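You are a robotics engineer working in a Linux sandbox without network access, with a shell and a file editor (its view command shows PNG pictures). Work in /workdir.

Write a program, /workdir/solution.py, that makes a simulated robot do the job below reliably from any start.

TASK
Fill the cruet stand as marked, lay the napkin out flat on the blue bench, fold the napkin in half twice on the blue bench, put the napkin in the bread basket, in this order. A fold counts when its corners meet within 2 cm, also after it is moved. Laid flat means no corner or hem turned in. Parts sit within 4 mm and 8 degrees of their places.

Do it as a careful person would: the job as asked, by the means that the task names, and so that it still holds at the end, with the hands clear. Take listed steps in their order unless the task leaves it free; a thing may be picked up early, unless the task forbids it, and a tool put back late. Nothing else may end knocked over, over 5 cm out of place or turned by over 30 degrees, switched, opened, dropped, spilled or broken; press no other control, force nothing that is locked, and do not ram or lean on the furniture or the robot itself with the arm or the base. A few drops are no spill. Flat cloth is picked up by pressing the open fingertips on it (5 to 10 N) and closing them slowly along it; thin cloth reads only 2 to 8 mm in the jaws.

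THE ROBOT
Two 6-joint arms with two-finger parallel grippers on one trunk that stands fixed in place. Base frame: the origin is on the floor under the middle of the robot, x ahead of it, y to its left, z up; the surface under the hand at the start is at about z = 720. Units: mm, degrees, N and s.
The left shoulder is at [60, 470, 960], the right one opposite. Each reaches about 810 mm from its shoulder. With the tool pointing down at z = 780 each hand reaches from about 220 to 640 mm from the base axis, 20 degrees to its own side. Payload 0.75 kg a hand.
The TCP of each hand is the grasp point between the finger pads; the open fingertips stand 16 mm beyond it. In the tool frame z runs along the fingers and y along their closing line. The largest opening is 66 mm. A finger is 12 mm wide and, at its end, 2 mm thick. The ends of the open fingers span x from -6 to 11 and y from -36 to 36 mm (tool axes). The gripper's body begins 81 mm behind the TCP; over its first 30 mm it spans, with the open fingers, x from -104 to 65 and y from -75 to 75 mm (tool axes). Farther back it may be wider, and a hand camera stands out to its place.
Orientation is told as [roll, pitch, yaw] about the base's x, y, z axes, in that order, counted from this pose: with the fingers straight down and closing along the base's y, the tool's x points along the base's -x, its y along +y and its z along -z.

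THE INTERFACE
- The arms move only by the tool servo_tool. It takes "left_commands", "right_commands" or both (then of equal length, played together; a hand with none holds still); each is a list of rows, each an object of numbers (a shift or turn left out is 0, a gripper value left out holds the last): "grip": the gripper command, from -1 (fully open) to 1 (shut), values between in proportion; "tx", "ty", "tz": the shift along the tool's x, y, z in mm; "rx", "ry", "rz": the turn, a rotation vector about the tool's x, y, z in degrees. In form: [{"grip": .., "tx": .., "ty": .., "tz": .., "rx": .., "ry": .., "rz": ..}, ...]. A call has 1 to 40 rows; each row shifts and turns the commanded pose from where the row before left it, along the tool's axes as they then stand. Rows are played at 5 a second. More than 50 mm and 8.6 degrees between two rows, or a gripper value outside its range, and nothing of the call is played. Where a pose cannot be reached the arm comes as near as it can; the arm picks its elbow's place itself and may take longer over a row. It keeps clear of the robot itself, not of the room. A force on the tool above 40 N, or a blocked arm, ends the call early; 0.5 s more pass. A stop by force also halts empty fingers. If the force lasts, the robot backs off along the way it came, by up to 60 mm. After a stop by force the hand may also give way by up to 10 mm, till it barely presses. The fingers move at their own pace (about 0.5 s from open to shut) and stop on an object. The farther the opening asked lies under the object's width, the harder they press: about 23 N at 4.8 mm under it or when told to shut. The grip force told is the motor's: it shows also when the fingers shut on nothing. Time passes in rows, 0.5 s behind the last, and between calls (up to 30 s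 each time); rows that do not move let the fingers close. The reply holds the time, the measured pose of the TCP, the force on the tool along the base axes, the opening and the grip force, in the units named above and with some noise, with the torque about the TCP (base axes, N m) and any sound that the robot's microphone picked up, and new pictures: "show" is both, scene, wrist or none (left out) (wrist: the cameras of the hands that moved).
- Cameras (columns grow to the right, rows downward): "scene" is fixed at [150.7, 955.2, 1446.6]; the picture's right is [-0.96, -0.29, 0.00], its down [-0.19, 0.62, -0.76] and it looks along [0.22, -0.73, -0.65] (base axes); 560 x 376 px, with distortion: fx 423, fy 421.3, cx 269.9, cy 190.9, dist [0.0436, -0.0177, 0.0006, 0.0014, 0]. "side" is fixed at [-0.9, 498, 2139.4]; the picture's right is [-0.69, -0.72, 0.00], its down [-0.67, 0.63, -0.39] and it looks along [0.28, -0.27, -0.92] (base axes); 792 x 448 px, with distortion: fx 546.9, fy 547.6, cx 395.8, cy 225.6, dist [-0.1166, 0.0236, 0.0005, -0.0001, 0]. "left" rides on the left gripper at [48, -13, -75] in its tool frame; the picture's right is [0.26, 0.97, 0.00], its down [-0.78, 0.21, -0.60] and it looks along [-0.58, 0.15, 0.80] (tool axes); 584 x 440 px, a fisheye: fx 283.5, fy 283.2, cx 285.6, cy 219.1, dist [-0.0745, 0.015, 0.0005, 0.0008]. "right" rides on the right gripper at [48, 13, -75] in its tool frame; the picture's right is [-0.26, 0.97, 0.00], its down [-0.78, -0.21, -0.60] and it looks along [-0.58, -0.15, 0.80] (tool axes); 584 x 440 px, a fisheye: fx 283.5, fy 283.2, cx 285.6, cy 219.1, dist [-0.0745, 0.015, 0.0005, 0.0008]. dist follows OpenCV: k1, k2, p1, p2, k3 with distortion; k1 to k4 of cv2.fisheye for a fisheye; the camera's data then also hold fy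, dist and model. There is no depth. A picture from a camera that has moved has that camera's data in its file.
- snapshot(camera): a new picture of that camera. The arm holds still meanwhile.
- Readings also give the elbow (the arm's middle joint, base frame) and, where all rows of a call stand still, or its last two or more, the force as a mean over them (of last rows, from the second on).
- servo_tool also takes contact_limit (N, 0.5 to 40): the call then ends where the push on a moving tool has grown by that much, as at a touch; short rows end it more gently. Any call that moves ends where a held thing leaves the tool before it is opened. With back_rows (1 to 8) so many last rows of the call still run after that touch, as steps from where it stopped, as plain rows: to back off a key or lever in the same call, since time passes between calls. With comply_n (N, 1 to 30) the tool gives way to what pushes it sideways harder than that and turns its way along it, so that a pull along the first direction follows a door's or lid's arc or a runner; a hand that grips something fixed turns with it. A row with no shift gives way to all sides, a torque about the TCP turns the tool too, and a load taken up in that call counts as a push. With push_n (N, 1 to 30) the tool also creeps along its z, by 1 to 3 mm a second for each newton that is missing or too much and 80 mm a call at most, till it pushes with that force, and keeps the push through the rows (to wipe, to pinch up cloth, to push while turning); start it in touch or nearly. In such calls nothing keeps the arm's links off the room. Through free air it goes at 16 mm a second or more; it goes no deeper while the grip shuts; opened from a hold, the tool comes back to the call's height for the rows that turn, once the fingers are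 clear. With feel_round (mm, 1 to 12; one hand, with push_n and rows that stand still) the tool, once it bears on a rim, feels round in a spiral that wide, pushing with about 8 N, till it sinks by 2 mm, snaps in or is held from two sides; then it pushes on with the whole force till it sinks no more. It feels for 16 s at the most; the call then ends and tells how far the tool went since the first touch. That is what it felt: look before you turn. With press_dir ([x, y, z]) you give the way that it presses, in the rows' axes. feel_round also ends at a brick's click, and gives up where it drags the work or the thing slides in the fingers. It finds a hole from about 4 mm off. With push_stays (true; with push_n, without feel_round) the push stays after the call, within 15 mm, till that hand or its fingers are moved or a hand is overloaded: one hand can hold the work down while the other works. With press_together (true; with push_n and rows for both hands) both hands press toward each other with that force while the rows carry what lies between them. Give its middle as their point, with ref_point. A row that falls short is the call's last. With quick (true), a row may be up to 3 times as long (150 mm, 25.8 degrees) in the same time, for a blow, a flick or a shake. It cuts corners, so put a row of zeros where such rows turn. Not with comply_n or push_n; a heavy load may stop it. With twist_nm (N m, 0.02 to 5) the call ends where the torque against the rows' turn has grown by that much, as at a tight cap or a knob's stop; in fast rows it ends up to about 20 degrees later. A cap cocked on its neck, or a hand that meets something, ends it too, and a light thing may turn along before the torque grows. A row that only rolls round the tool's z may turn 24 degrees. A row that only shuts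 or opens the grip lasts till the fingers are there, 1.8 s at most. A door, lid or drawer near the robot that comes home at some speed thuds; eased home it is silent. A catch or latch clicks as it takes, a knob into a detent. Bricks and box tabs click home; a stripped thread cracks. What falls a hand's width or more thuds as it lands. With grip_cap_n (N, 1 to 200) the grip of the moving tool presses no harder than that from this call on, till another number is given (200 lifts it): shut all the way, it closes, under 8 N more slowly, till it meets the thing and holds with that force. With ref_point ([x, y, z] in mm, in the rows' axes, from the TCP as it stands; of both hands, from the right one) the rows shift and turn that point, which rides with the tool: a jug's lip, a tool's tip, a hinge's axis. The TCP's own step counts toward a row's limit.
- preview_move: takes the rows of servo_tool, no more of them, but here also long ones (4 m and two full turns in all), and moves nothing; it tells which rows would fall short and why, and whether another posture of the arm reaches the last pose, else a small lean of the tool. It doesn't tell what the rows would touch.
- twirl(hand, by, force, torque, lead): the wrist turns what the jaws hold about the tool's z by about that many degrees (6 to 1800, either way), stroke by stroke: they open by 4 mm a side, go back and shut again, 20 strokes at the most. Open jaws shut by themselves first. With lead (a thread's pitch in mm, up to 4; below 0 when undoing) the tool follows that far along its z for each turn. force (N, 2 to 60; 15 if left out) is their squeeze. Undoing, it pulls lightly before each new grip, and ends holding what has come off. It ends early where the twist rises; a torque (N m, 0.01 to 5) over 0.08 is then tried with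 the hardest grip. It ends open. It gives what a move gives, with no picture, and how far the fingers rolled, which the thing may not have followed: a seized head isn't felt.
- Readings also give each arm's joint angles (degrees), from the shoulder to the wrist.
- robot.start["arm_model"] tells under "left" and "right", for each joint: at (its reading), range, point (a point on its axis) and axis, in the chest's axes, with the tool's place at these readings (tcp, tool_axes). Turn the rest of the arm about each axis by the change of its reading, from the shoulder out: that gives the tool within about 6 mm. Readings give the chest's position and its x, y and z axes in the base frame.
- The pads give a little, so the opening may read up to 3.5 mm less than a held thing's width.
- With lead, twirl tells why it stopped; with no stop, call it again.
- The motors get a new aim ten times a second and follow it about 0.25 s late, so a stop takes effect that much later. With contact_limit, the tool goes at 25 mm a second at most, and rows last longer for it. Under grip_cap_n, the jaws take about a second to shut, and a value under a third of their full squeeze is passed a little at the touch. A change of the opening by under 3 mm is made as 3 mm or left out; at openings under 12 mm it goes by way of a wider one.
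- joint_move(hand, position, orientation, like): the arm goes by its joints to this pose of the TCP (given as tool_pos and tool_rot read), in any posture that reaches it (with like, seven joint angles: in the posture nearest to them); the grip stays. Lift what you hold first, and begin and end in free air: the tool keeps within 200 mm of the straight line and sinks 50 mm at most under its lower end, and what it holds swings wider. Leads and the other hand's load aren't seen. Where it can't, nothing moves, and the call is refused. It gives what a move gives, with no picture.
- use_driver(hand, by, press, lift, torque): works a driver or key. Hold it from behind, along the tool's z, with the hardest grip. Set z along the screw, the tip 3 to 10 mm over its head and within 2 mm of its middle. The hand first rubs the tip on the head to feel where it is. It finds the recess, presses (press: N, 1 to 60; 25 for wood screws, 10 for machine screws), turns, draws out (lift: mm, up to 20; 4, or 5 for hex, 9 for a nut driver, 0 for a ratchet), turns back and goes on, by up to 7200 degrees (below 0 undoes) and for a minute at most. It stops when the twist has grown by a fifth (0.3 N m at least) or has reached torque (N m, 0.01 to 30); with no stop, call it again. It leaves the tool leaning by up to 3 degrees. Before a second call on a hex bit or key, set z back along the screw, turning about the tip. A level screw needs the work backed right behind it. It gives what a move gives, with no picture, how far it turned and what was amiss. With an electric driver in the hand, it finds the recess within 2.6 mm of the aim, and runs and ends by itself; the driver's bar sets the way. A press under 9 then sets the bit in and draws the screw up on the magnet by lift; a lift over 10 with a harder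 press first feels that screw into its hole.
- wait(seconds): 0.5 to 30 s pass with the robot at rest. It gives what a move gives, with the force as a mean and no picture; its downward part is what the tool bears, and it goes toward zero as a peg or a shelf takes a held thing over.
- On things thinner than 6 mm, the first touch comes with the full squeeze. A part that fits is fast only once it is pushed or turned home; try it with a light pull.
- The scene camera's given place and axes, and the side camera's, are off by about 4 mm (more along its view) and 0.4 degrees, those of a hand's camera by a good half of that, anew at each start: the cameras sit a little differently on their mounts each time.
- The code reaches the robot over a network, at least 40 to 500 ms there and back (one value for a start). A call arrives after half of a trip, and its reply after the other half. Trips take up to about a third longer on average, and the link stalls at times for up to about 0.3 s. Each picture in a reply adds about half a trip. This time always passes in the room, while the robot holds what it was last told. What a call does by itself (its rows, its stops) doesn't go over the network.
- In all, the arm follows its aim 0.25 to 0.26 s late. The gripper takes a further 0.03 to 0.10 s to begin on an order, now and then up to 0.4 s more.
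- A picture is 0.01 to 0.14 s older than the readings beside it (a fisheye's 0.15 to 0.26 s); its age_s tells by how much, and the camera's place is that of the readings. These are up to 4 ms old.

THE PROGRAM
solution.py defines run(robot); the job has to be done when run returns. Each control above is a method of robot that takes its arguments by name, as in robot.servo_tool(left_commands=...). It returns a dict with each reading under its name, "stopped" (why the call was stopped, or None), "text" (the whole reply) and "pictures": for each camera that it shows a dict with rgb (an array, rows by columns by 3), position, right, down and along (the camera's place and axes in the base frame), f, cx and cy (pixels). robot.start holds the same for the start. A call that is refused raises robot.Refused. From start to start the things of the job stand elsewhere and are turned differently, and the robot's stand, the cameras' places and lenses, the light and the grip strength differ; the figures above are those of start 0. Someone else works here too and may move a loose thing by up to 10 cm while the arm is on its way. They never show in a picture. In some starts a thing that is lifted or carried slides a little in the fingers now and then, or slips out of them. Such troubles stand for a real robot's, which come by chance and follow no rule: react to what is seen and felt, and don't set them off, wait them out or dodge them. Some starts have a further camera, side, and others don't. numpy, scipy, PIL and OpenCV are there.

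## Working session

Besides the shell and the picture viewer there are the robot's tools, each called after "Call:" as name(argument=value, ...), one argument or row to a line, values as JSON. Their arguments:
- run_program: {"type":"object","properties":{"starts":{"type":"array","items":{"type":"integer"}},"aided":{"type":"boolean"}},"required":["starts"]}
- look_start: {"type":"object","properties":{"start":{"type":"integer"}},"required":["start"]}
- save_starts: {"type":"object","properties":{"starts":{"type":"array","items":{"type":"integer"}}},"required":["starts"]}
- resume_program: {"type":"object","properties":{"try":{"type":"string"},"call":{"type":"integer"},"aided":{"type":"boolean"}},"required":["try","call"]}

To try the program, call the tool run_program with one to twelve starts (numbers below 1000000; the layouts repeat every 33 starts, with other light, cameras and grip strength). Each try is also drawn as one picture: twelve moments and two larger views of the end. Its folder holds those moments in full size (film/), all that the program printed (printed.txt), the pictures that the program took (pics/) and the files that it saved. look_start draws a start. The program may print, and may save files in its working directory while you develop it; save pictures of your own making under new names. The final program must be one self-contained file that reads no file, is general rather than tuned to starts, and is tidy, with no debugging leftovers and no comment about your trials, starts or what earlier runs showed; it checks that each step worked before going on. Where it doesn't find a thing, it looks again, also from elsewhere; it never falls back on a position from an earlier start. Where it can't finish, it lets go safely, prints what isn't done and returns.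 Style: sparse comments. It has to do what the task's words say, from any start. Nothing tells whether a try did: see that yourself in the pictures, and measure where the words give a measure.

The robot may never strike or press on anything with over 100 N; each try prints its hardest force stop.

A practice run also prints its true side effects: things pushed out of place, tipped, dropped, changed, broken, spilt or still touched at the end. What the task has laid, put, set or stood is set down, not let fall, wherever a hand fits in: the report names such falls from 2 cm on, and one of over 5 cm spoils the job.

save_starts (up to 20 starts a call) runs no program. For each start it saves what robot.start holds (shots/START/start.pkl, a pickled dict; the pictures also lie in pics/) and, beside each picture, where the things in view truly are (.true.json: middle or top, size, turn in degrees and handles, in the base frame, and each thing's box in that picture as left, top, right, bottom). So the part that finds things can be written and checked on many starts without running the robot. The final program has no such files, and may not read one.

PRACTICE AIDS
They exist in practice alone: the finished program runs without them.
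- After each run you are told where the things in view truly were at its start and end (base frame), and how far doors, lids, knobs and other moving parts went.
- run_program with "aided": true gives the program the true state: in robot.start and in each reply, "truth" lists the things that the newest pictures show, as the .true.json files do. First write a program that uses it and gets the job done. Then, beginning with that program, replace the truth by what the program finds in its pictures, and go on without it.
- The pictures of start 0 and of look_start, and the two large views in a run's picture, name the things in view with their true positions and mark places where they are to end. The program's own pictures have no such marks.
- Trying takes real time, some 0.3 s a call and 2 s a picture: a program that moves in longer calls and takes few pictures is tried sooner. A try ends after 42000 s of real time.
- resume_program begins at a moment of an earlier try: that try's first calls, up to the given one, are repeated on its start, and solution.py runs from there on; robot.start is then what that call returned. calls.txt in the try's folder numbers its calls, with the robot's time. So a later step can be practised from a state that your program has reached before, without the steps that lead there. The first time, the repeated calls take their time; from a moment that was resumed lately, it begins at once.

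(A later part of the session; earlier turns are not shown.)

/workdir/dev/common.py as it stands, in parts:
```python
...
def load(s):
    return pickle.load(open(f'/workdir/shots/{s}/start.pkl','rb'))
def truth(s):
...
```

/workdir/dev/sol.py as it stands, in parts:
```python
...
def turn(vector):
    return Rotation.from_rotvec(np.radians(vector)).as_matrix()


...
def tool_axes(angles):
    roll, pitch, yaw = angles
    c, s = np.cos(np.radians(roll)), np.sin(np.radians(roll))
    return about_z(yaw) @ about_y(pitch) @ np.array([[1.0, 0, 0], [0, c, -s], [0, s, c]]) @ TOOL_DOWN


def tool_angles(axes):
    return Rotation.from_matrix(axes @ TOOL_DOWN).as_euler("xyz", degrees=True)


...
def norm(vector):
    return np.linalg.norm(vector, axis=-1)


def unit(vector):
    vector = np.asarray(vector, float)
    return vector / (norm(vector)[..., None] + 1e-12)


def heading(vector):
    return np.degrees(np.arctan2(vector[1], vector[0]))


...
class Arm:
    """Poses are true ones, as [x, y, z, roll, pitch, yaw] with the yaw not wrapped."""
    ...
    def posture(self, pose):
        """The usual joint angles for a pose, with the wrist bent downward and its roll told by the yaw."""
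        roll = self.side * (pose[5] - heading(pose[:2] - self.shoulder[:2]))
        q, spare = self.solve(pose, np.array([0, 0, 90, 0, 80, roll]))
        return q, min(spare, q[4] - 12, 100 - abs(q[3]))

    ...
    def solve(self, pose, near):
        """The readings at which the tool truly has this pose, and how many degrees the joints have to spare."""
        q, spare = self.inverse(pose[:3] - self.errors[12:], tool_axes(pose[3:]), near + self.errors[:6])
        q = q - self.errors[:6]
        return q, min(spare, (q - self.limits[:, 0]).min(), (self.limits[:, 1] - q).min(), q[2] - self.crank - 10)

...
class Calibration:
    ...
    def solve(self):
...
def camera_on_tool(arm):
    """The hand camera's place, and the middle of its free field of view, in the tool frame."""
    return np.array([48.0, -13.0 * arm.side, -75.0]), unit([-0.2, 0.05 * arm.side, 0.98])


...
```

```bash
cd /workdir && cat dev/parts/10_base.py
```

```text
"""Fills the cruet stand, spreads the napkin, folds it twice and lays it in the bread basket."""
import itertools

import cv2
import numpy as np
from scipy import ndimage
from scipy.optimize import least_squares
from scipy.spatial.transform import Rotation

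BENCH_Z = 720.0
UP = np.array([0.0, 0.0, 1.0])
TOOL_DOWN = np.diag([-1.0, 1.0, -1.0])


class Unfinished(Exception):
    pass


# ---------------------------------------------------------------- geometry

def turn(vector):
    return Rotation.from_rotvec(np.radians(vector)).as_matrix()


def turn_of(matrix):
    return np.degrees(Rotation.from_matrix(matrix).as_rotvec())


def about_z(angle):
    c, s = np.cos(np.radians(angle)), np.sin(np.radians(angle))
    return np.array([[c, -s, 0], [s, c, 0], [0, 0, 1.0]])


def about_y(angle):
    c, s = np.cos(np.radians(angle)), np.sin(np.radians(angle))
    return np.array([[c, 0, s], [0, 1.0, 0], [-s, 0, c]])


def tool_axes(angles):
    roll, pitch, yaw = angles
    c, s = np.cos(np.radians(roll)), np.sin(np.radians(roll))
    return about_z(yaw) @ about_y(pitch) @ np.array([[1.0, 0, 0], [0, c, -s], [0, s, c]]) @ TOOL_DOWN


def tool_angles(axes):
    return Rotation.from_matrix(axes @ TOOL_DOWN).as_euler("xyz", degrees=True)


def wrap(angle):
    return (angle + 180) % 360 - 180


def norm(vector):
    return np.linalg.norm(vector, axis=-1)


def unit(vector):
    vector = np.asarray(vector, float)
    return vector / (norm(vector)[..., None] + 1e-12)


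def heading(vector):
    return np.degrees(np.arctan2(vector[1], vector[0]))


def toward(angle):
    return np.array([np.cos(np.radians(angle)), np.sin(np.radians(angle))])


def at_height(points, z):
    points = np.asarray(points, float)[..., :2]
    return np.concatenate([points, np.full(points.shape[:-1] + (1,), z)], -1)


def raised(pose, height):
    return np.asarray(pose, float) + [0, 0, height, 0, 0, 0]


# ---------------------------------------------------------------- cameras

class View:
    """A picture with its camera's pose; a hand's picture follows that arm's calibration."""

    def __init__(self, picture, arm=None):
        self.rgb = np.asarray(picture["rgb"])
        self.focal = np.array([picture["f"], picture.get("fy", picture["f"])], float)
        self.middle = np.array([picture["cx"], picture["cy"]], float)
        self.dist = np.array(picture.get("dist", np.zeros(5)), float)
        self.fisheye = picture.get("model") == "fisheye"
        axes = np.array([picture["right"], picture["down"], picture["along"]], float).T
        self.told = np.array(picture["position"], float), Rotation.from_matrix(axes).as_matrix()
        self.arm = arm
        self.position, self.axes = self.told
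        if arm:
            self.joints, self.width = arm.joints.copy(), arm.width
            self.told_tool = arm.forward(self.joints)
            self.update()

    def pose_with(self, errors):
        p0, r0 = self.told_tool
        p1, r1 = self.arm.frame(self.joints, errors)
        return (p1 + r1 @ (r0.T @ (self.told[0] - p0) + errors[6:9]),
                r1 @ turn(errors[9:12]) @ r0.T @ self.told[1])

    def update(self):
        if self.arm:
            self.position, self.axes = self.pose_with(self.arm.errors)
            self.tool = self.arm.frame(self.joints)
        return self

    def project(self, points, pose=None):
        position, axes = pose or (self.position, self.axes)
        local = (np.asarray(points, float) - position) @ axes
        xy, z, k = local[..., :2], local[..., 2:], self.dist
        if self.fisheye:
            radius = norm(xy)[..., None] + 1e-9
            angle = np.minimum(np.arctan2(radius, z), 1.6)
            s = angle ** 2
            flat = xy / radius * angle * (1 + s * (k[0] + s * (k[1] + s * (k[2] + s * k[3]))))
        else:
            xy = np.clip(xy / np.maximum(z, 1), -1.6, 1.6)
            s = np.sum(xy ** 2, -1, keepdims=True)
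            flat = (xy * (1 + s * (k[0] + s * (k[1] + s * k[4])))
                    + 2 * xy.prod(-1, keepdims=True) * k[[2, 3]] + (s + 2 * xy ** 2) * k[[3, 2]])
        return flat * self.focal + self.middle

    def rays(self, pixels):
        flat = (np.asarray(pixels, float) - self.middle) / self.focal
        k, seen = self.dist, norm(flat)[..., None] + 1e-9
        true = seen
        for _ in range(8):
            s = true ** 2
            true = seen / (1 + s * (k[0] + s * (k[1] + (s * (k[2] + s * k[3]) if self.fisheye else 0))))
        angle = true if self.fisheye else np.arctan(true)
        return np.concatenate([flat / seen * np.sin(angle), np.cos(angle)], -1) @ self.axes.T

    def on_plane(self, pixels, z):
        rays = self.rays(pixels)
        return self.position + rays * ((z - self.position[2]) / np.minimum(rays[..., 2:], -1e-3))


def sample(image, pixels, border=0):
    grid = np.asarray(pixels, np.float32)
    shape = grid.shape[:-1]
    count = int(np.prod(shape))
    flat = np.zeros((-(-count // 1024) * 1024, 2), np.float32)
    flat[:count] = grid.reshape(-1, 2)
    values = cv2.remap(image, flat.reshape(-1, 1024, 2), None, cv2.INTER_LINEAR, borderValue=(border,) * 4)
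    return values.reshape((-1,) + image.shape[2:])[:count].reshape(shape + image.shape[2:])


def disc(radius):
    return cv2.getStructuringElement(cv2.MORPH_ELLIPSE, (2 * int(radius) + 1,) * 2)


class Grid:
    """A level raster: rows run along x, columns along y."""

    def __init__(self, low, high, step):
        self.low, self.step = np.array(low, float), step
        self.shape = tuple(np.ceil((np.array(high) - self.low) / step).astype(int))
        self.points = self.point(np.stack(np.indices(self.shape), -1))

    def point(self, cell):
        return self.low + np.asarray(cell) * self.step

    def cell(self, point):
        return (np.asarray(point)[..., :2] - self.low) / self.step

    def read(self, image, points, border=0):
        return sample(image, self.cell(points)[..., ::-1], border)


# ---------------------------------------------------------------- arms

class Arm:
    """Poses are true ones, as [x, y, z, roll, pitch, yaw] with the yaw not wrapped."""

    def __init__(self, start, name):
        self.name, self.side = name, 1 if name == "left" else -1
        model, used = start["arm_model"][name], [0, 1, 3, 4, 5, 6]
        points = np.array(model["point"])[used] + start["chest position"]
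        self.shoulder = points[1]
        self.upper, self.fore = norm(points[2] - points[1]), norm(points[4] - points[2])
        self.hand = norm(np.array(model["tcp"]) + start["chest position"] - points[4])
        self.crank = np.degrees(np.arccos(self.fore / self.upper))
        self.limits = np.array(model["range"])[used]
        self.errors = np.zeros(15)  # joint zeros, the camera's shift and turn on its mount, the shoulder's shift
        self.drag = np.zeros(6)
        self.grip = -1.0
        self.read(start)
        self.goal = self.pose()

    def read(self, reply):
        self.force = np.array(reply[self.name + "_force"], float)
        self.width = reply[self.name + "_grip_width"]
        told = np.array(reply[self.name + "_joint angles"], float)[[0, 1, 3, 4, 5, 6]]
        fine = self.inverse(np.array(reply[self.name + "_tool_pos"]),
                            tool_axes(reply[self.name + "_tool_rot"]), told)[0]
        self.joints = fine if np.abs(fine - told).max() < 0.5 else told

    def forward(self, q):
        base = about_z(-self.side * q[0])
        fore = base @ about_y(q[1] + q[2])
        axes = fore @ about_z(-self.side * q[3]) @ about_y(q[4]) @ about_z(-self.side * q[5])
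        elbow = self.shoulder + self.upper * (base @ about_y(q[1] + self.crank))[:, 2]
        return elbow + self.fore * fore[:, 2] + self.hand * axes[:, 2], axes

    def inverse(self, position, axes, near):
        """Joint angles for a pose, and how many degrees the elbow is from being stretched."""
        wrist = position - self.hand * axes[:, 2] - self.shoulder
        span, azimuth = norm(wrist), heading(wrist)
        cosine = (span ** 2 - self.upper ** 2 - self.fore ** 2) / (2 * self.upper * self.fore)
        bend = np.arccos(np.clip(cosine, -1, 1))
        lift = np.degrees(np.arctan2(norm(wrist[:2]), wrist[2])
                          - np.arctan2(self.fore * np.sin(bend), self.upper + self.fore * np.cos(bend)))
        bend = np.degrees(bend)
        rest = (about_z(azimuth) @ about_y(lift + bend)).T @ axes
        first, last = heading(rest[:, 2]), heading([-rest[2, 0], rest[2, 1]])
        middle = np.degrees(np.arccos(np.clip(rest[2, 2], -1, 1)))
        options = np.array([[-self.side * azimuth, lift - self.crank, bend + self.crank,
                             -self.side * (first + flip), middle * (1 - flip / 90), -self.side * (last + flip)]
                            for flip in (0, 180)])
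        options = near + wrap(options - near)
        q = options[np.argmin(np.abs(options - near)[:, 3:].sum(1))]
        return q, bend - 10 if cosine < 1 else -10 - 100 * (cosine - 1)

    def posture(self, pose):
        """The usual joint angles for a pose, with the wrist bent downward and its roll told by the yaw."""
        roll = self.side * (pose[5] - heading(pose[:2] - self.shoulder[:2]))
        q, spare = self.solve(pose, np.array([0, 0, 90, 0, 80, roll]))
        return q, min(spare, q[4] - 12, 100 - abs(q[3]))

    def frame(self, joints=None, errors=None):
        errors = self.errors if errors is None else errors
        position, axes = self.forward((self.joints if joints is None else joints) + errors[:6])
        return position + errors[12:], axes

    def solve(self, pose, near):
        """The readings at which the tool truly has this pose, and how many degrees the joints have to spare."""
        q, spare = self.inverse(pose[:3] - self.errors[12:], tool_axes(pose[3:]), near + self.errors[:6])
        q = q - self.errors[:6]
        return q, min(spare, (q - self.limits[:, 0]).min(), (self.limits[:, 1] - q).min(), q[2] - self.crank - 10)

    def pose(self):
        position, axes = self.frame()
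        angles = tool_angles(axes)
        expected = self.side * (self.joints[5] - self.joints[0])
        angles[2] = expected + wrap(angles[2] - expected)
        return np.r_[position, angles]

    def lag(self, q, drag):
        """How far the soft joints rest from their command under weight and friction."""
        sines = np.sin(np.radians([q[1] + self.crank, q[1] + q[2], q[1] + q[2] + q[4]]))
        elbow = 3.0 * sines[1] + 0.65 * sines[2]
        shoulder = 5.4 * sines[0] + elbow
        friction = np.array([0.13, 0.5 + 0.095 * abs(shoulder), 0.36, 0.12, 0.2, 0.15])
        return np.array([0, 0.22 * shoulder, 0.11 * elbow, 0, 0.1 * sines[2], 0]) - drag * friction

    def rows(self, poses, grips, relative=False):
        """Servo rows that lead through the poses, counted from where the arm is read to be."""
        q, drag = self.joints, self.drag
        if relative:
            q = self.solve(self.goal, q)[0]
        position, axes = self.forward(q - self.lag(q, drag))
        rows, drags = [], []
        for pose, grip in zip(poses, grips):
            q_next = self.solve(pose, q)[0]
            drag, q = np.clip(drag + (q_next - q) / 0.25, -1, 1), q_next
            aim, aim_axes = self.forward(q - self.lag(q, drag))
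            shift, twist = axes.T @ (aim - position), turn_of(axes.T @ aim_axes)
            shift, twist = shift * min(1, 49.5 / (norm(shift) + 1e-9)), twist * min(1, 8.5 / (norm(twist) + 1e-9))
            position, axes = position + axes @ shift, axes @ turn(twist)
            rows.append(dict(zip(("tx", "ty", "tz", "rx", "ry", "rz", "grip"), map(float, [*shift, *twist, grip]))))
            drags.append(drag)
        return rows, drags


def grip_for(width):
    return float(np.clip(1 - width / 33.0, -1, 1))


class Rig:
    def __init__(self, robot):
        self.robot = robot
        self.left, self.right = Arm(robot.start, "left"), Arm(robot.start, "right")
        self.arms = [self.left, self.right]
        self.fixed = [name for name in ("side", "scene") if name in robot.start["pictures"]]

    def other(self, arm):
        return self.right if arm is self.left else self.left

    def note(self, reply):
        self.reply = reply
        for arm in self.arms:
            arm.read(reply)
        return reply["stopped"]

    def play(self, paths, grips=None, relative=False, **options):
        """Plays equally long lists of poses, one a row; returns why it was stopped, or None."""
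        count = len(next(iter(paths.values())))
        size = -(-count // -(-count // 40))
        for first in range(0, count, size):
            commands, drags = {}, {}
            for arm, path in paths.items():
                values = np.broadcast_to((grips or {}).get(arm, arm.grip), count)[first:first + size]
                commands[arm.name + "_commands"], drags[arm] = arm.rows(
                    path[first:first + size], values, relative or first > 0)
                arm.grip = float(values[-1])
            stopped = self.note(self.robot.servo_tool(**commands, **options))
            for arm, path in paths.items():
                part = np.array(path[first:first + size])
                row = int(np.argmin(norm(part[:, :3] - arm.pose()[:3]))) if stopped else -1
                arm.drag, arm.goal = drags[arm][row], arm.pose() if stopped else part[-1]
            if stopped:
                return stopped
        return None

    def move(self, routes, speed=170, grips=None, **options):
        """Moves the arms together along straight lines through their waypoints."""
        routes = {arm: np.vstack([arm.goal, np.atleast_2d(route)]) for arm, route in routes.items()}
        paths = {arm: [] for arm in routes}
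        for leg in range(len(next(iter(routes.values()))) - 1):
            steps = np.array([route[leg + 1] - route[leg] for route in routes.values()])
            count = int(max(norm(steps[:, :3]).max() / (speed / 5), norm(steps[:, 3:]).max() / 7)) + 1
            for (arm, route), step in zip(routes.items(), steps):
                paths[arm] += [route[leg] + step * (k + 1) / count for k in range(count)]
        return self.play(paths, grips, **options)

    def travel(self, routes, speed=170, grips=None):
        stopped = self.move(routes, speed, grips)
        if stopped:
            raise Unfinished("an arm was stopped on its way: " + stopped)

    def settle(self, arms, within=1.0, tries=4):
        for _ in range(tries):
            off = [arm for arm in arms if norm(arm.pose()[:3] - arm.goal[:3]) > within]
            if not off:
                break
            self.play({arm: [arm.goal] for arm in off})

    def set_grip(self, grips, rows=2, **options):
        commands = {}
        for arm, grip in grips.items():
            commands[arm.name + "_commands"] = [{"grip": float(g)} for g in np.linspace(arm.grip, grip, rows + 1)[1:]]
            arm.grip = grip
        return self.note(self.robot.servo_tool(**commands, **options))

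    def wait(self, seconds):
        self.note(self.robot.wait(seconds=seconds))

    def look(self, camera):
        arm = camera if isinstance(camera, Arm) else None
        name = arm.name if arm else camera
        return View(self.robot.snapshot(camera=name)["pictures"][name], arm)
```

```bash
cd /workdir && cat dev/parts/20_stand.py dev/parts/50_survey.py
```

```text
# ---------------------------------------------------------------- seeing: edges and masks

def finger_outline(width, sign):
    """Cross-sections of one finger in the tool frame."""
    levels = [(16, -2, 10, 2), (0, -3, 12, 8), (-25, -9, 18, 15), (-50, -15, 27, 22), (-72, -28, 25, 24)]
    return [np.array([[x, sign * (width / 2 + y), z] for x in (x0, x1) for y in (-1, thick)], float)
            for z, x0, x1, thick in levels]


def paint_hull(mask, view, points):
    pixels = np.clip(view.project(points), -2000, 2000)
    cv2.fillConvexPoly(mask, cv2.convexHull(np.round(pixels).astype(np.int32)), 1)


def blind(view, margin=6):
    """Where a picture shows the hand's own fingers, or nothing."""
    mask = np.zeros(view.rgb.shape[:2], np.uint8)
    if view.arm:
        position, axes = view.tool
        for sign in (1, -1):
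            sections = finger_outline(view.width, sign)
            for a, b in zip(sections, sections[1:]):
                steps = np.linspace(a, b, 4)
                for k in range(3):
                    paint_hull(mask, view, steps[k:k + 2].reshape(-1, 3) @ axes.T + position)
        mask[norm(np.stack(np.indices(mask.shape)[::-1], -1) - view.middle) > view.focal[0]] = 1
        mask[int(view.middle[1] + 0.62 * view.focal[1]):] = 1
        mask = cv2.dilate(mask, disc(margin))
    mask[:2] = mask[-2:] = mask[:, :2] = mask[:, -2:] = 1
    return mask


def edge_normals(view, points, tangents, outward, pose=None):
    pixels = view.project(points, pose)
    along = view.project(points + 0.5 * tangents, pose) - pixels
    normals = unit(along[..., ::-1] * [1, -1])
    side = np.sum(normals * (view.project(points + 0.5 * outward, pose) - pixels), -1)
    return pixels, normals * np.sign(side)[..., None]


def nearest_edges(image, pixels, normals, reach, strength):
    """The strongest step near each pixel along its normal; strength turns colour steps into a number."""
    offsets = np.arange(-reach - 1, reach + 1.01, 0.5)
    values = sample(image, pixels[:, None] + normals[:, None] * offsets[:, None])
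    steps, offsets = strength(values[:, :-2] - values[:, 2:]), offsets[1:-1]
    best = np.argmax((steps * np.exp(-0.5 * (offsets / reach) ** 2))[:, 1:-1], 1) + 1
    a, b, c = (steps[np.arange(len(best)), best + k] for k in (-1, 0, 1))
    shift = offsets[best] + 0.5 * np.clip(0.5 * (a - c) / np.minimum(a - 2 * b + c, -1e-6), -1, 1)
    return pixels + normals * shift[:, None], b


def smooth(view, sigma=0.7):
    return cv2.GaussianBlur(view.rgb.astype(np.float32), (0, 0), sigma)


def circle(count):
    angles = np.linspace(0, 2 * np.pi, count, endpoint=False)
    return np.stack([np.cos(angles), np.sin(angles), np.zeros(count)], -1)


# ---------------------------------------------------------------- the cruet stand

STAND_HALF = np.array([85.0, 70.0])
STAND_TOP = BENCH_Z + 28
WELL_FLOOR = BENCH_Z + 7
HANDLE = np.array([0.0, 28.0])
HANDLE_TOP = BENCH_Z + 156
# The wells as they are marked, with the lettering upright: OLIO, ACETO; SALE, STECCHINI, PEPE.
WELLS = {"oil flask": (-43, 28, 26), "vinegar flask": (43, 28, 26),
         "salt shaker": (-56, -36, 18), "toothpick pot": (0, -36, 18), "pepper shaker": (56, -36, 18)}


def stand_edges():
    points, normals = [], []
    for x, y, radius in WELLS.values():
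        ring = circle(int(radius * 1.3))
        points.append([x, y, 0] + radius * ring)
        normals.append(-ring)
    wells = sum(map(len, points))
    for axis, sign in itertools.product((0, 1), (1, -1)):
        side = np.zeros((30, 3))
        side[:, 1 - axis] = np.linspace(-0.92, 0.92, 30) * STAND_HALF[1 - axis]
        side[:, axis] = sign * STAND_HALF[axis]
        points.append(side)
        normals.append(np.tile(sign * np.eye(3)[axis], (30, 1)))
    points = np.vstack(points)
    return points, np.vstack(normals), np.arange(len(points)) < wells


def on_stand(stand, points):
    """From the stand's frame, whose origin is the middle of its top, to the base frame."""
    return np.asarray(points, float) @ about_z(stand[2]).T + [stand[0], stand[1], STAND_TOP]


def stand_pattern(yaw, step):
    reach = int(125 / step)
    local = (np.stack(np.indices((2 * reach + 1,) * 2), -1) - reach) * step @ about_z(yaw)[:2, :2]
    outside = (np.abs(local) - STAND_HALF).max(-1)
    pattern = (outside < 0).astype(np.float32)
    for x, y, radius in WELLS.values():
        pattern[norm(local - [x, y]) < radius] = 0.35
    weight = (outside < 14).astype(np.float32)
    return pattern, weight


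def stand_guesses(view, around=None, hidden=None):
    """Likely [x, y, yaw] of the stand in one picture, best first."""
    step = 3.0
    grid = Grid((30, -250), (820, 820), step) if around is None else Grid(around[:2] - 175, around[:2] + 175, step)
    pixels = view.project(at_height(grid.points, STAND_TOP))
    wood = sample(smooth(view) @ np.float32([0.8, 0.5, -0.55]), pixels)
    seen = (sample(blind(view) if hidden is None else hidden, pixels, 1) == 0).astype(np.float32)
    guesses = []
    for yaw in np.arange(0, 360, 6.0) if around is None else around[2] + np.arange(-9, 10, 3):
        pattern, weight = stand_pattern(yaw, step)
        n, f, ff, t, tt, ft = (cv2.matchTemplate(a, b * weight, cv2.TM_CCORR) for a, b in [
            (seen, 1), (wood * seen, 1), (wood ** 2 * seen, 1),
            (seen, pattern), (seen, pattern ** 2), (wood * seen, pattern)])
        n = np.maximum(n, 1)
        spread = np.maximum(ff - f * f / n, 100 * n) * np.maximum(tt - t * t / n, 0.05 * n)
        score = (ft - f * t / n) / np.sqrt(spread) * np.minimum(1, n / weight.sum() + 0.3)
        cell = np.unravel_index(np.argmax(score), score.shape)
        guesses.append((score[cell], np.r_[grid.point(np.array(cell) + len(pattern) // 2), yaw]))
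    guesses.sort(key=lambda guess: -guess[0])
    kept = []
    for score, guess in guesses:
        if score > 0.35 and all(abs(wrap(guess[2] - other[2])) > 30 for other in kept):
            kept.append(guess)
    return kept[:3]


class Sighting:
    """A camera's pose in the stand's frame, fitted to the edges of the stand's top."""

    def __init__(self, view, stand, hidden=None, reaches=(8, 6, 4, 3, 2, 2)):
        self.view = view
        hidden = blind(view) if hidden is None else hidden
        points, normals, in_well = stand_edges()
        image = smooth(view)
        channels = np.where(in_well[:, None], [0.45, 0.55, 0.0], [1.0, 0.2, -0.4])
        position = about_z(-stand[2]) @ (view.position - on_stand(stand, np.zeros(3)))
        axes = about_z(-stand[2]) @ view.axes
        prior = np.array([80, 80, 80, 40, 40, 40, 4.0])
        fit = np.zeros(7)
        self.count = self.share = 0

        def pose(x):
            return position + x[:3], turn(x[3:6]) @ axes

        for reach in reaches:
            pixels, across = edge_normals(view, points, np.cross(normals, UP), normals, pose(fit))
            found, step = nearest_edges(image, pixels, across, reach, lambda d: np.einsum("nkc,nc->nk", d, channels))
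            shown = sample(hidden, pixels, 1) == 0
            good = shown & (step > 3)
            if good.sum() < 40:
                return

            def misfit(x):
                gaps = np.sum((view.project(points[good], pose(x)) - found[good]) * across[good], 1)
                return np.r_[gaps + x[6], x / prior]

            result = least_squares(misfit, fit, loss="cauchy", f_scale=reach / 6, max_nfev=12)
            fit = result.x
        close = np.abs(result.fun[:-7]) < 0.7
        self.count = int(close.sum())
        self.share = min((close & (in_well[good] == kind)).sum() / max((shown & (in_well == kind)).sum(), 12)
                         for kind in (True, False))
        self.position, self.axes = pose(fit)
        spread = np.linalg.inv(result.jac.T @ result.jac)[:6, :6] * 0.45 ** 2
        self.whiten = np.linalg.inv(np.linalg.cholesky(spread + np.diag([0.3] * 3 + [0.06] * 3) ** 2))

    def sure(self):
        return self.count >= 70 and self.share > 0.55

    def stand(self):
        """Where the stand is by this picture alone."""
        axes = self.view.axes @ self.axes.T
        middle = self.view.on_plane(self.view.project(np.zeros(3), (self.position, self.axes)), STAND_TOP)
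        return np.r_[middle[:2], heading(axes[:, 0])]

    def misfit(self, errors, stand):
        position, axes = self.view.pose_with(errors)
        back = about_z(-stand[2])
        return self.whiten @ np.r_[back @ (position - on_stand(stand, np.zeros(3))) - self.position,
                                   turn_of(back @ axes @ self.axes.T)]


def sight_stand(view, around=None, hidden=None):
    """Looks for the stand near where it was, then anywhere."""
    for guesses in ([lambda: [around], lambda: stand_guesses(view, around, hidden)] if around is not None else []) + [
            lambda: stand_guesses(view, None, hidden)]:
        sightings = [sighting for sighting in (Sighting(view, guess, hidden) for guess in guesses()) if sighting.sure()]
        if sightings:
            return max(sightings, key=lambda sighting: sighting.count)
    return None


class Calibration:
    """Fits the arms' joint zeros and camera mounts, and the stand's place, to all sightings of the stand."""

    PRIOR = np.array([2, 1, 1, 4, 3, 4, 1.8, 1.8, 1.8, 0.25, 0.25, 0.25, 8, 8, 3])

    def __init__(self, arms):
        self.arms, self.sightings, self.places = arms, [], []

    @property
    def stand(self):
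        return self.places[-1] if self.places else None

    def add(self, sighting):
        """Returns whether the stand turned out to have been moved."""
        known = sum(old.view.arm is sighting.view.arm for old, _ in self.sightings)
        seen = sighting.stand()
        limits = (6, 2.5) if known >= 5 else (30, 6) if known >= 2 else (90, 15)
        same = [norm(seen[:2] - place[:2]) < limits[0] and abs(wrap(seen[2] - place[2])) < limits[1]
                for place in self.places]
        moved = not any(same[-1:])
        if moved and len(same) > 1 and same[-2]:
            self.places.pop()
            self.sightings = [entry for entry in self.sightings if entry[1] < len(self.places)]
        elif moved:
            self.places.append(seen)
        self.sightings.append((sighting, len(self.places) - 1))
        self.solve()
        return moved

    def solve(self):
        state = np.r_[np.concatenate([arm.errors for arm in self.arms]), np.ravel(self.places)]
        prior = np.r_[np.tile(self.PRIOR ** -2.0, 2), np.zeros(len(state) - 30)]
        for again in range(3):
            matrix, slope = np.diag(prior + 1e-6), prior * state
            for sighting, place in self.sightings:
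                used = np.r_[15 * self.arms.index(sighting.view.arm) + np.arange(15), 30 + 3 * place + np.arange(3)]
                x = state[used]
                misfit = sighting.misfit(x[:15], x[15:])
                if not hasattr(sighting, "slopes") or np.abs(sighting.at - x).max() > 1:
                    sighting.at = x
                    sighting.slopes = np.array([sighting.misfit(y[:15], y[15:]) - misfit
                                                for y in x + 0.01 * np.eye(18)]).T / 0.01
                weight = 1 / (1 + misfit @ misfit / 25) if again or sighting is not self.sightings[-1][0] else 1
                matrix[np.ix_(used, used)] += weight * sighting.slopes.T @ sighting.slopes
                slope[used] += weight * sighting.slopes.T @ misfit
            state = state - np.linalg.solve(matrix, slope)
        for k, arm in enumerate(self.arms):
            arm.errors = state[15 * k:15 * k + 15]
            arm.goal = arm.pose()
        self.places = list(state[30:].reshape(-1, 3))


# ---------------------------------------------------------------- looking around

def camera_on_tool(arm):
    """The hand camera's place, and the middle of its free field of view, in the tool frame."""
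    return np.array([48.0, -13.0 * arm.side, -75.0]), unit([-0.2, 0.05 * arm.side, 0.98])


def viewpoint(arm, target, yaw, slant, distance):
    """The pose from which the hand's camera sees the target along a ray that leans toward yaw."""
    place, ray = camera_on_tool(arm)
    angles = np.array([0.0, 11.5 - slant, yaw])
    return np.r_[np.asarray(target) - tool_axes(angles) @ (place + distance * ray), angles]


def in_reach(arm, poses, spare=8):
    return all(arm.posture(pose)[1] > spare for pose in np.atleast_2d(poses))


class Survey:
    def __init__(self, rig):
        self.rig, self.calibration = rig, Calibration(rig.arms)

    def parking(self, arm):
        return np.array([380, arm.side * 520, 1080, 0, 0, 0.0])

    def go(self, arm, pose, floor=930):
        """To a pose high over the bench, rising first where the hand is low."""
        route = [pose]
        if arm.goal[2] < min(floor, pose[2]) - 5:
            route.insert(0, within_reach(arm, raised(arm.goal, min(floor, pose[2]) - arm.goal[2])))
        self.rig.travel({arm: route}, speed=220)

    def park(self, arm):
        self.go(arm, self.parking(arm))

    def see(self, arm, pose):
        self.go(arm, pose)
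        return self.rig.look(arm)

    def see_stand(self, view, hidden=None):
        sighting = sight_stand(view, self.calibration.stand, hidden)
        if sighting:
            self.calibration.add(sighting)
        return sighting

    def find_stand(self):
        left = self.rig.left
        for x, y in [(320, 330), (320, 130), (320, 530), (500, 330), (500, 130), (500, 530)]:
            view = self.see(left, viewpoint(left, [x, y, STAND_TOP], 0, 11.5 + (x - 320) / 12, 400))
            if self.see_stand(view):
                return view
        raise Unfinished("the cruet stand was not found")

    def calibrate(self, arm, plan, wanted):
        """Sees the stand in several postures; plan lists (yaw, slant, distance)."""
        views, seen = [], 0
        for yaw, slant, distance in plan:
            middle = on_stand(self.calibration.stand, np.zeros(3))
            options = [viewpoint(arm, middle, yaw, slant + more, distance + farther)
                       for farther in range(0, 301, 30) for more in (0, 8, 16, 24, -10)]
            options = [pose for pose in options if in_reach(arm, pose, 15) and pose[2] > 915 and pose[0] > 270]
            if options:
                views.append(self.see(arm, options[0]))
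                seen += self.see_stand(views[-1]) is not None
            if seen >= wanted:
                break
        if seen < 4:
            raise Unfinished("the %s hand could not see the cruet stand" % arm.name)
        return views

    def calibrate_both(self):
        left, right = self.rig.arms
        self.park(right)
        views = [self.find_stand()]
        self.park(left)
        self.calibrate(right, [(60, 35, 300), (30, 25, 300), (100, 30, 300), (140, 35, 300), (85, 55, 420),
                               (60, 50, 480), (110, 45, 350), (45, 40, 350), (75, 40, 330)], 6)
        self.park(right)
        views += self.calibrate(left, [(80, 30, 300), (140, 15, 280), (20, 0, 270), (-60, 35, 320), (-120, 25, 300),
                                       (-170, 35, 380), (-90, 5, 270), (-30, 20, 300), (40, 20, 300)], 7)
        return views

    def sweep(self):
        """Pictures of the bench around the stand."""
        left, views = self.rig.left, []
        for x, across, yaw in [(400, 160, 30), (560, 130, 0), (620, -130, -15), (450, -170, -45)]:
            target = [x, self.calibration.stand[1] + across, BENCH_Z]
            pose = viewpoint(left, target, yaw, 28, 400)
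            views.append(self.see(left, within_reach(left, np.r_[max(pose[0], 290), pose[1:]])))
        return views


def within_reach(arm, pose, spare=10):
    """The pose, drawn toward the shoulder as far as needed."""
    inward = np.r_[unit(arm.shoulder[:2] - pose[:2]), np.zeros(4)]
    for back in range(0, 300, 10):
        if in_reach(arm, pose + back * inward, spare):
            return pose + back * inward
    return pose
```

```bash
cd /workdir && cat dev/devkit.py dev/common.py
```

```text
import pickle, numpy as np, cv2, copy
import sol
from sol import *
np.set_printoptions(suppress=True,linewidth=200,precision=1)
def T(r): return {t['name']+('_top' if 'top' in t else ''):t for t in r.get('truth',[])}
def save(name,obj): pickle.dump(obj,open(name,'wb'))
def png(name,im): cv2.imwrite(name,np.ascontiguousarray(im[...,::-1]) if im.ndim==3 else im)
def inside(P,stand,Tr):
    t=Tr['cruet stand']; P=np.array(P,float)
    return (P-[*t['centre'][:2],0])@about_z(stand[2]-t['yaw']).T+[*stand[:2],0]
LOG=[]
def watch(g,limit=14):
    play=g.play
    def p(paths,grips=None,relative=False,**k):
        q0={a:a.joints.copy() for a in paths}; d0={a:a.drag.copy() for a in paths}
        st=play(paths,grips,relative,**k)
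        for a,path in paths.items():
            e=a.pose()-path[-1]; LOG.append((a.name,q0[a],d0[a],a.solve(path[-1],a.joints)[0],a.joints.copy(),a.drag.copy(),len(path),st,list(k),e))
            if not st and not k and (norm(e[:3])>limit or norm(e[3:])>5): print('OFF',a.name,g.reply['time_s'],path[-1],e,round(a.posture(path[-1])[1]))
        return st
    g.play=p
def strip(g):
    g.robot=None; g.__dict__.pop('play',None); g.__dict__.pop('look',None); g.reply=None
import pickle, json, numpy as np, cv2, os, glob
def load(s):
    return pickle.load(open(f'/workdir/shots/{s}/start.pkl','rb'))
def truth(s):
    d={}
    for c in ['scene','side','left','right']:
        f=f'/workdir/shots/{s}/pics/000_{c}.true.json'
        if os.path.exists(f):
            for t in json.load(open(f))['things']:
                k=t['name']+('_top' if 'top' in t else '')
                d.setdefault(k,t)
    return d
def sheet(ims,cols,name,scale=1):
    h=max(i.shape[0] for i in ims); w=max(i.shape[1] for i in ims)
    rows=(len(ims)+cols-1)//cols
    S=np.zeros((rows*h,cols*w,3),np.uint8)
    for k,i in enumerate(ims):
        S[(k//cols)*h:(k//cols)*h+i.shape[0],(k%cols)*w:(k%cols)*w+i.shape[1]]=i
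    if scale!=1: S=cv2.resize(S,None,fx=scale,fy=scale,interpolation=cv2.INTER_AREA if scale<1 else cv2.INTER_CUBIC)
    cv2.imwrite(name,S[:,:,::-1])
def project(p,P):
    P=np.asarray(P,float)
    R=np.array([p['right'],p['down'],p['along']])
    Q=(P-p['position'])@R.T
    x,y,z=Q[...,0],Q[...,1],Q[...,2]
    k=p['dist']
    if p['model']=='fisheye':
        r=np.hypot(x,y)+1e-9; th=np.arctan2(r,z); t2=th*th
        d=th*(1+t2*(k[0]+t2*(k[1]+t2*(k[2]+t2*k[3]))))
        u,v=x/r*d,y/r*d
    else:
        a,b=x/z,y/z; r2=a*a+b*b
        s=1+r2*(k[0]+r2*(k[1]+r2*k[4]))
        u=a*s+2*k[2]*a*b+k[3]*(r2+2*a*a); v=b*s+k[2]*(r2+2*b*b)+2*k[3]*a*b
    return np.stack([p['f']*u+p['cx'],p['fy']*v+p['cy']],-1)
def ortho(p,c,yaw,half,z,res):
    n=int(2*half/res)
    g=(np.arange(n)-n/2+.5)*res
    U,V=np.meshgrid(g,-g)
    cy,sy=np.cos(np.radians(yaw)),np.sin(np.radians(yaw))
    P=np.stack([c[0]+cy*U-sy*V,c[1]+sy*U+cy*V,np.full_like(U,z)],-1)
    uv=project(p,P).astype(np.float32)
    return cv2.remap(p['rgb'],uv[...,0],uv[...,1],cv2.INTER_CUBIC)
```

```bash
cd /workdir && ls runs start0/pics && python3 -c "
import sys; sys.path.insert(0,'dev')
from common import *
import pprint
pprint.pprint(truth(0),width=200,compact=True)
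for s in range(33):
    t=truth(s); n=t.get('napkin'); print(s, t['cruet stand']['centre'], t['cruet stand']['yaw'], n and n['centre'], n and n.get('size'), n and n.get('lies_open'))
"
```

```text
runs:
003_start0
004_start0
004_start12
004_start3
004_start7
005_start12
006_start12
007_start13
008_start13
008_start15
008_start18
008_start20
008_start21
008_start23
008_start26
008_start30
008_start4
008_start5

start0/pics:
000_left.json
000_left.png
000_right.json
000_right.png
000_scene.json
000_scene.png
000_side.json
000_side.png
{'blue bench_top': {'name': 'blue bench', 'size': [1280.0, 530.0], 'top': [440.0, 110.0, 720.0], 'yaw': -90.0},
 'bread basket': {'box': [265, 97, 354, 152], 'centre': [355.0, -210.0, 735.0], 'foot_top_z': [720.0, 750.0], 'name': 'bread basket', 'size': [250.0, 250.0, 30.0], 'tilt': 0, 'yaw': -90.0},
 'bread basket_top': {'name': 'bread basket', 'size': [224.0, 224.0], 'top': [355.0, -210.0, 726.0], 'yaw': -90.0},
 'cruet stand': {'box': [236, 210, 309, 295], 'centre': [320.0, 361.0, 798.0], 'foot_top_z': [720.0, 876.0], 'name': 'cruet stand', 'size': [170.0, 140.0, 156.0], 'tilt': 0, 'yaw': -67.0},
 'napkin': {'box': [199, 149, 272, 214],
            'centre': [479.0, 103.0, 743.0],
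            'corners': [[580.0, 41.0, 724.0], [587.0, 137.0, 721.0], [467.0, 248.0, 722.0], [402.0, 60.0, 725.0]],
            'lies_open': 0.25,
            'name': 'napkin',
            'own_corners': [[418.0, 142.0, 724.0], [473.0, 30.0, 730.0], [584.0, 75.0, 725.0], [467.0, 248.0, 722.0]],
            'top_z': 789.0},
 'oil flask': {'box': [151, 308, 186, 366], 'centre': [430.0, 620.0, 783.0], 'foot_top_z': [720.0, 846.0], 'name': 'oil flask', 'size': [50.0, 50.0, 126.0], 'tilt': 0, 'yaw': -153.0},
 'pepper shaker': {'box': [190, 212, 208, 240], 'centre': [499.0, 333.0, 752.0], 'foot_top_z': [720.0, 784.0], 'name': 'pepper shaker', 'size': [34.0, 34.0, 64.0], 'tilt': 0, 'yaw': 139.0},
 'salt shaker': {'box': [151, 200, 170, 227], 'centre': [603.0, 321.0, 752.0], 'foot_top_z': [720.0, 784.0], 'name': 'salt shaker', 'size': [34.0, 34.0, 64.0], 'tilt': 0, 'yaw': -137.0},
 'toothpick pot': {'box': [168, 253, 188, 285], 'centre': [489.0, 464.0, 753.0], 'foot_top_z': [720.0, 787.0], 'name': 'toothpick pot', 'size': [34.0, 34.0, 67.0], 'tilt': 0, 'yaw': 77.0},
 'vinegar flask': {'box': [109, 240, 141, 294], 'centre': [584.0, 507.0, 783.0], 'foot_top_z': [720.0, 846.0], 'name': 'vinegar flask', 'size': [50.0, 50.0, 126.0], 'tilt': 0, 'yaw': 114.0}}
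0 [320.0, 361.0, 798.0] -67.0 [479.0, 103.0, 743.0] None 0.25
1 [268.0, 304.0, 798.0] -81.0 [404.0, -35.0, 739.0] None 0.2
2 [279.0, 424.0, 798.0] -88.0 [372.0, 159.0, 741.0] None 0.19
3 [340.0, 410.0, 798.0] -90.0 [428.0, 91.0, 740.0] None 0.24
4 [238.0, 367.0, 798.0] -85.0 [311.0, 103.0, 739.0] None 0.19
5 [336.0, 167.0, 798.0] -84.0 [446.0, -140.0, 739.0] None 0.18
6 [321.0, 403.0, 798.0] 102.0 [385.0, 96.0, 739.0] None 0.27
7 [279.0, 280.0, 798.0] -78.0 [363.0, -3.0, 740.0] None 0.23
8 [321.0, 403.0, 798.0] -84.0 [419.0, 93.0, 740.0] None 0.2
9 [246.0, 331.0, 798.0] -105.0 [337.0, -23.0, 739.0] None 0.24
10 [307.0, 409.0, 798.0] -68.0 [316.0, 155.0, 739.0] None 0.24
11 [263.0, 393.0, 798.0] -91.0 [397.0, 38.0, 740.0] None 0.19
12 [308.0, 309.0, 798.0] -75.0 [434.0, 63.0, 739.0] None 0.25
13 [234.0, 306.0, 798.0] -98.0 [377.0, 78.0, 740.0] None 0.16
14 [334.0, 421.0, 798.0] -93.0 [479.0, 94.0, 743.0] None 0.24
15 [408.0, 429.0, 798.0] -83.0 [471.0, 75.0, 741.0] None 0.2
16 [264.0, 351.0, 798.0] -110.0 [379.0, -39.0, 740.0] None 0.2
17 [279.0, 288.0, 798.0] -88.0 [313.0, -20.0, 739.0] None 0.21
18 [265.0, 287.0, 798.0] -87.0 [339.0, -8.0, 741.0] None 0.22
19 [349.0, 347.0, 798.0] -80.0 [455.0, 41.0, 738.0] None 0.22
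20 [289.0, 350.0, 798.0] 98.0 [440.0, 74.0, 741.0] None 0.23
21 [289.0, 441.0, 798.0] -108.0 [388.0, 86.0, 742.0] None 0.21
22 [325.0, 454.0, 798.0] -77.0 [447.0, 136.0, 743.0] None 0.24
23 [240.0, 260.0, 798.0] -90.0 [264.0, -36.0, 740.0] None 0.16
24 [310.0, 429.0, 798.0] -79.0 [383.0, 70.0, 743.0] None 0.21
25 [235.0, 291.0, 798.0] -98.0 [336.0, -31.0, 740.0] None 0.22
26 [336.0, 287.0, 798.0] 91.0 [431.0, 22.0, 741.0] None 0.19
27 [307.0, 286.0, 798.0] -78.0 [415.0, 15.0, 739.0] None 0.27
28 [354.0, 301.0, 798.0] -97.0 [430.0, 45.0, 741.0] None 0.22
29 [267.0, 384.0, 798.0] -93.0 [358.0, 32.0, 741.0] None 0.17
30 [278.0, 294.0, 798.0] -84.0 [405.0, 46.0, 738.0] None 0.27
31 [310.0, 374.0, 798.0] -89.0 [341.0, 54.0, 742.0] None 0.19
32 [288.0, 313.0, 798.0] -63.0 [385.0, -78.0, 738.0] None 0.17
```

View /workdir/start0/pics/000_side.png

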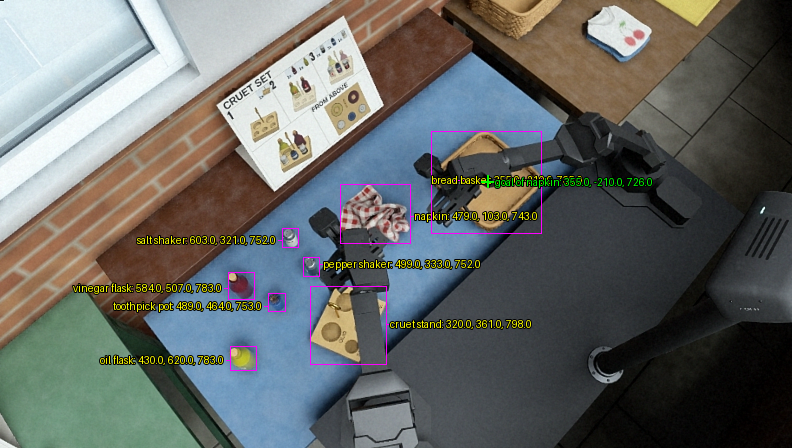

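```bash
cd /workdir/dev && cat > c1.py <<'E'
from devkit import *
from common import load, truth
st=load(0)
A=Arm(st,'right')
def aimed(arm,place,target,roll):
    mount,ray=camera_on_tool(arm)
    line=np.asarray(target,float)-place
    slant=np.degrees(np.arccos(-unit(line)[2]))
    axes=turn(roll*unit(line))@tool_axes([0,11.5-slant,heading(line)])
    ang=tool_angles(axes)
    return np.r_[place-axes@mount,ang]
for s in [0,5,13,15,22,23]:
    c=np.array(truth(s)['cruet stand']['centre'][:2]+[748.])
    az=heading(c[:2]-A.shoulder[:2]); print(s,c,az,norm(c[:2]-A.shoulder[:2]))
    for (x,r,z,roll) in [(330,600,1020,0),(300,640,960,45),(420,600,1000,-45),(480,620,950,0),(300,480,1080,-70),(400,560,1100,70),(380,660,930,-20)]:
        y=-470+np.sqrt(r*r-(x-60)**2)
        p=aimed(A,np.array([x,y,z]),c,roll); q,sp=A.posture(p)
        print('  ',p,q,round(sp),round(A.solve(p,q)[1]),round(norm(c-[x,y,z])))
E
python3 c1.py
```

```text
0 [320. 361. 748.] 72.62634814488696 870.7244110509364
   [340.2 149.  987.3   0.  -35.9  91.9] [ 60.5  60.6  11.2  18.3  77.1 -30.6] -11 -11 402
   [337.7 191.4 914.9  34.9 -22.7  36.5] [61.  68.9 11.2 25.1 67.2 14.3] -18 -18 319
   [383.3  89.5 979.  -40.9 -27.2 157.1] [  50.8   39.    59.2   41.1   51.6 -113.4] 31 31 444
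   [457.2  72.7 941.9   0.  -52.1 113.1] [ 40.9  69.   11.2  49.3  82.3 -71.3] -17 -17 455
   [ 278.1   26.2 1046.3  -47.8   -7.9  155.6] [ 63.8   8.3  95.   13.6  29.3 -97.3] 17 62 532
   [ 421.5   41.9 1043.8   44.9   -6.7   33.7] [42.1 57.5 11.2 43.5 94.7 16. ] -17 -17 529
   [361.  193.1 910.8 -21.4 -39.9 129.2] [ 58.6  70.1  11.2  29.2  64.6 -67.3] -20 -20 318
5 [336. 167. 748.] 66.57383145680558 694.2225867832306
   [346.5 124.  953.4   0.   -8.9  86.6] [ 63.2  62.   11.2   3.6  98.6 -22.6] -47 -47 290
   [346.5 129.6 883.2  10.5   0.8   6.7] [62.5 68.1 11.2  6.5 92.3 56.7] -38 -38 219
   [373.2  68.9 950.6 -24.8 -13.7 163.6] [  53.5   45.5   44.8   21.5   71.1 -110.8] 24 24 309
   [438.1  59.6 919.5   0.  -37.4 128.5] [ 43.8  68.1  11.2  37.4  95.3 -79.4] -33 -33 307
   [ 285.2   14.7 1024.1  -31.7   -1.3  147.8] [ 66.3  14.5  83.5  -4.4  50.5 -79.3] 38 55 401
   [ 420.1   24.2 1027.4   27.9    0.3   41.4] [ 45.1  56.7  11.2  29.5 108.   14.2] -38 -38 406
   [343.4 159.  866.1  -7.5  -9.4 146.2] [ 63.4  70.1  11.2   8.3  90.  -81.6] -53 -53 197
13 [234. 306. 748.] 77.36178968060176 795.2685081153409
   [312.2 145.4 981.9   0.  -32.1 111.8] [ 60.6  60.9  11.2  24.5  86.7 -48. ] -22 -22 375
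   [307.5 196.3 907.9  30.3 -18.7  62.8] [61.4 69.1 11.2 31.  82.9 -5.9] -47 -47 288
   [362.8  75.7 977.3 -39.8 -26.5 172.9] [  49.2   41.7   54.1   44.6   65.8 -126.2] 28 28 431
   [436.3  64.3 941.5   0.  -51.9 127.6] [ 40.9  69.3  11.2  51.9  93.2 -80.4] -29 -29 451
   [ 260.8   16.9 1041.4  -44.5   -6.6  168.3] [  61.5    8.2   94.4   27.1   38.2 -119.7] 26 55 494
   [ 404.3   43.5 1041.9   43.2   -6.1   48.8] [ 43.3  58.1  11.2  45.3 104.2   6.4] -35 -35 511
   [329.3 178.4 908.5 -20.6 -38.5 151.7] [ 57.5  70.2  11.2  38.2  78.7 -87.9] -31 -31 307
15 [408. 429. 748.] 68.83874018317172 964.0046680384903
   [360.8 147.1 996.8  -0.  -42.3  77.9] [ 60.7  46.2  40.   14.3  53.6 -21.5] 19 19 460
   [355.7 185.2 925.8  42.1 -28.1  18.8] [61.7 53.6 42.9 24.  38.6 19.1] 16 16 387
   [404.   97.2 984.5 -44.1 -29.4 144.3] [  52.2   36.9   63.6   37.6   38.3 -101.3] 26 33 489
   [478.6  75.9 945.2   0.  -54.3  99.2] [ 41.   59.5  30.3  49.7  64.8 -70. ] 9 9 492
   [ 292.8   31.2 1053.   -52.3   -9.6  146.5] [ 65.6   8.4  96.   -3.7  22.6 -73.4] 11 62 596
   [ 435.7   39.2 1048.1   48.6   -8.2   20.5] [41.4 43.9 37.8 43.7 75.1 14.5] 17 17 575
   [389.  196.1 919.4 -24.8 -44.8 113.2] [ 59.6  66.3  19.6  20.9  48.  -50.6] -2 -2 371
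22 [325. 454. 748.] 73.99729196377777 961.2497074121792
   [341.9 152.4 998.6   0.  -43.5  90.7] [ 59.7  48.1  36.6  24.6  58.6 -37. ] 15 15 474
   [337.6 197.9 926.6  42.7 -28.5  33.7] [60.3 63.4 23.8 33.6 54.2  4.9] 3 3 394
   [388.4  93.3 987.6 -45.9 -30.6 155.7] [  50.4   37.2   63.5   48.1   45.5 -116.4] 33 33 519
   [464.3  74.7 948.2  -0.  -56.2 108.3] [ 40.3  69.4  11.2  52.1  77.5 -69.6] -11 -11 533
   [ 278.4   29.1 1054.   -53.    -9.9  156.4] [  63.3    7.1   98.    21.7   23.2 -104. ] 11 63 608
   [ 423.9   46.  1050.2   50.3   -8.9   30.2] [41.3 54.7 17.6 47.4 87.6 13.8] -4 -4 599
   [367.2 196.  922.5 -26.2 -46.5 128.2] [ 58.   70.7  11.2  33.4  57.1 -66.6] -11 -11 395
23 [240. 260. 748.] 76.14858098619501 751.8643494673756
   [309.6 140.8 974.6   0.  -26.7 114.9] [ 61.5  61.   11.2  21.1  91.  -49.8] -28 -28 346
   [305.5 190.  899.9  24.8 -13.6  68.2] [62.5 68.9 11.2 26.  89.  -6.7] -58 -58 259
   [359.7  70.7 972.1 -36.9 -24.2 175.2] [  49.5   42.8   51.4   41.1   69.6 -126.7] 27 27 398
   [431.7  61.  937.8   0.  -49.5 131.2] [ 41.5  69.1  11.2  49.9  96.1 -82.5] -32 -32 416
   [ 260.8   13.9 1036.3  -40.9   -5.1  168.4] [  62.     9.1   92.5   22.1   41.6 -116.2] 30 59 461
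   [ 402.9   40.4 1038.3   39.9   -4.7   51.8] [ 44.   57.9  11.2  42.4 107.2   4.9] -39 -39 480
   [323.3 170.9 901.2 -18.1 -34.1 156.4] [ 58.2  70.   11.2  35.1  83.8 -91.8] -37 -37 276
```

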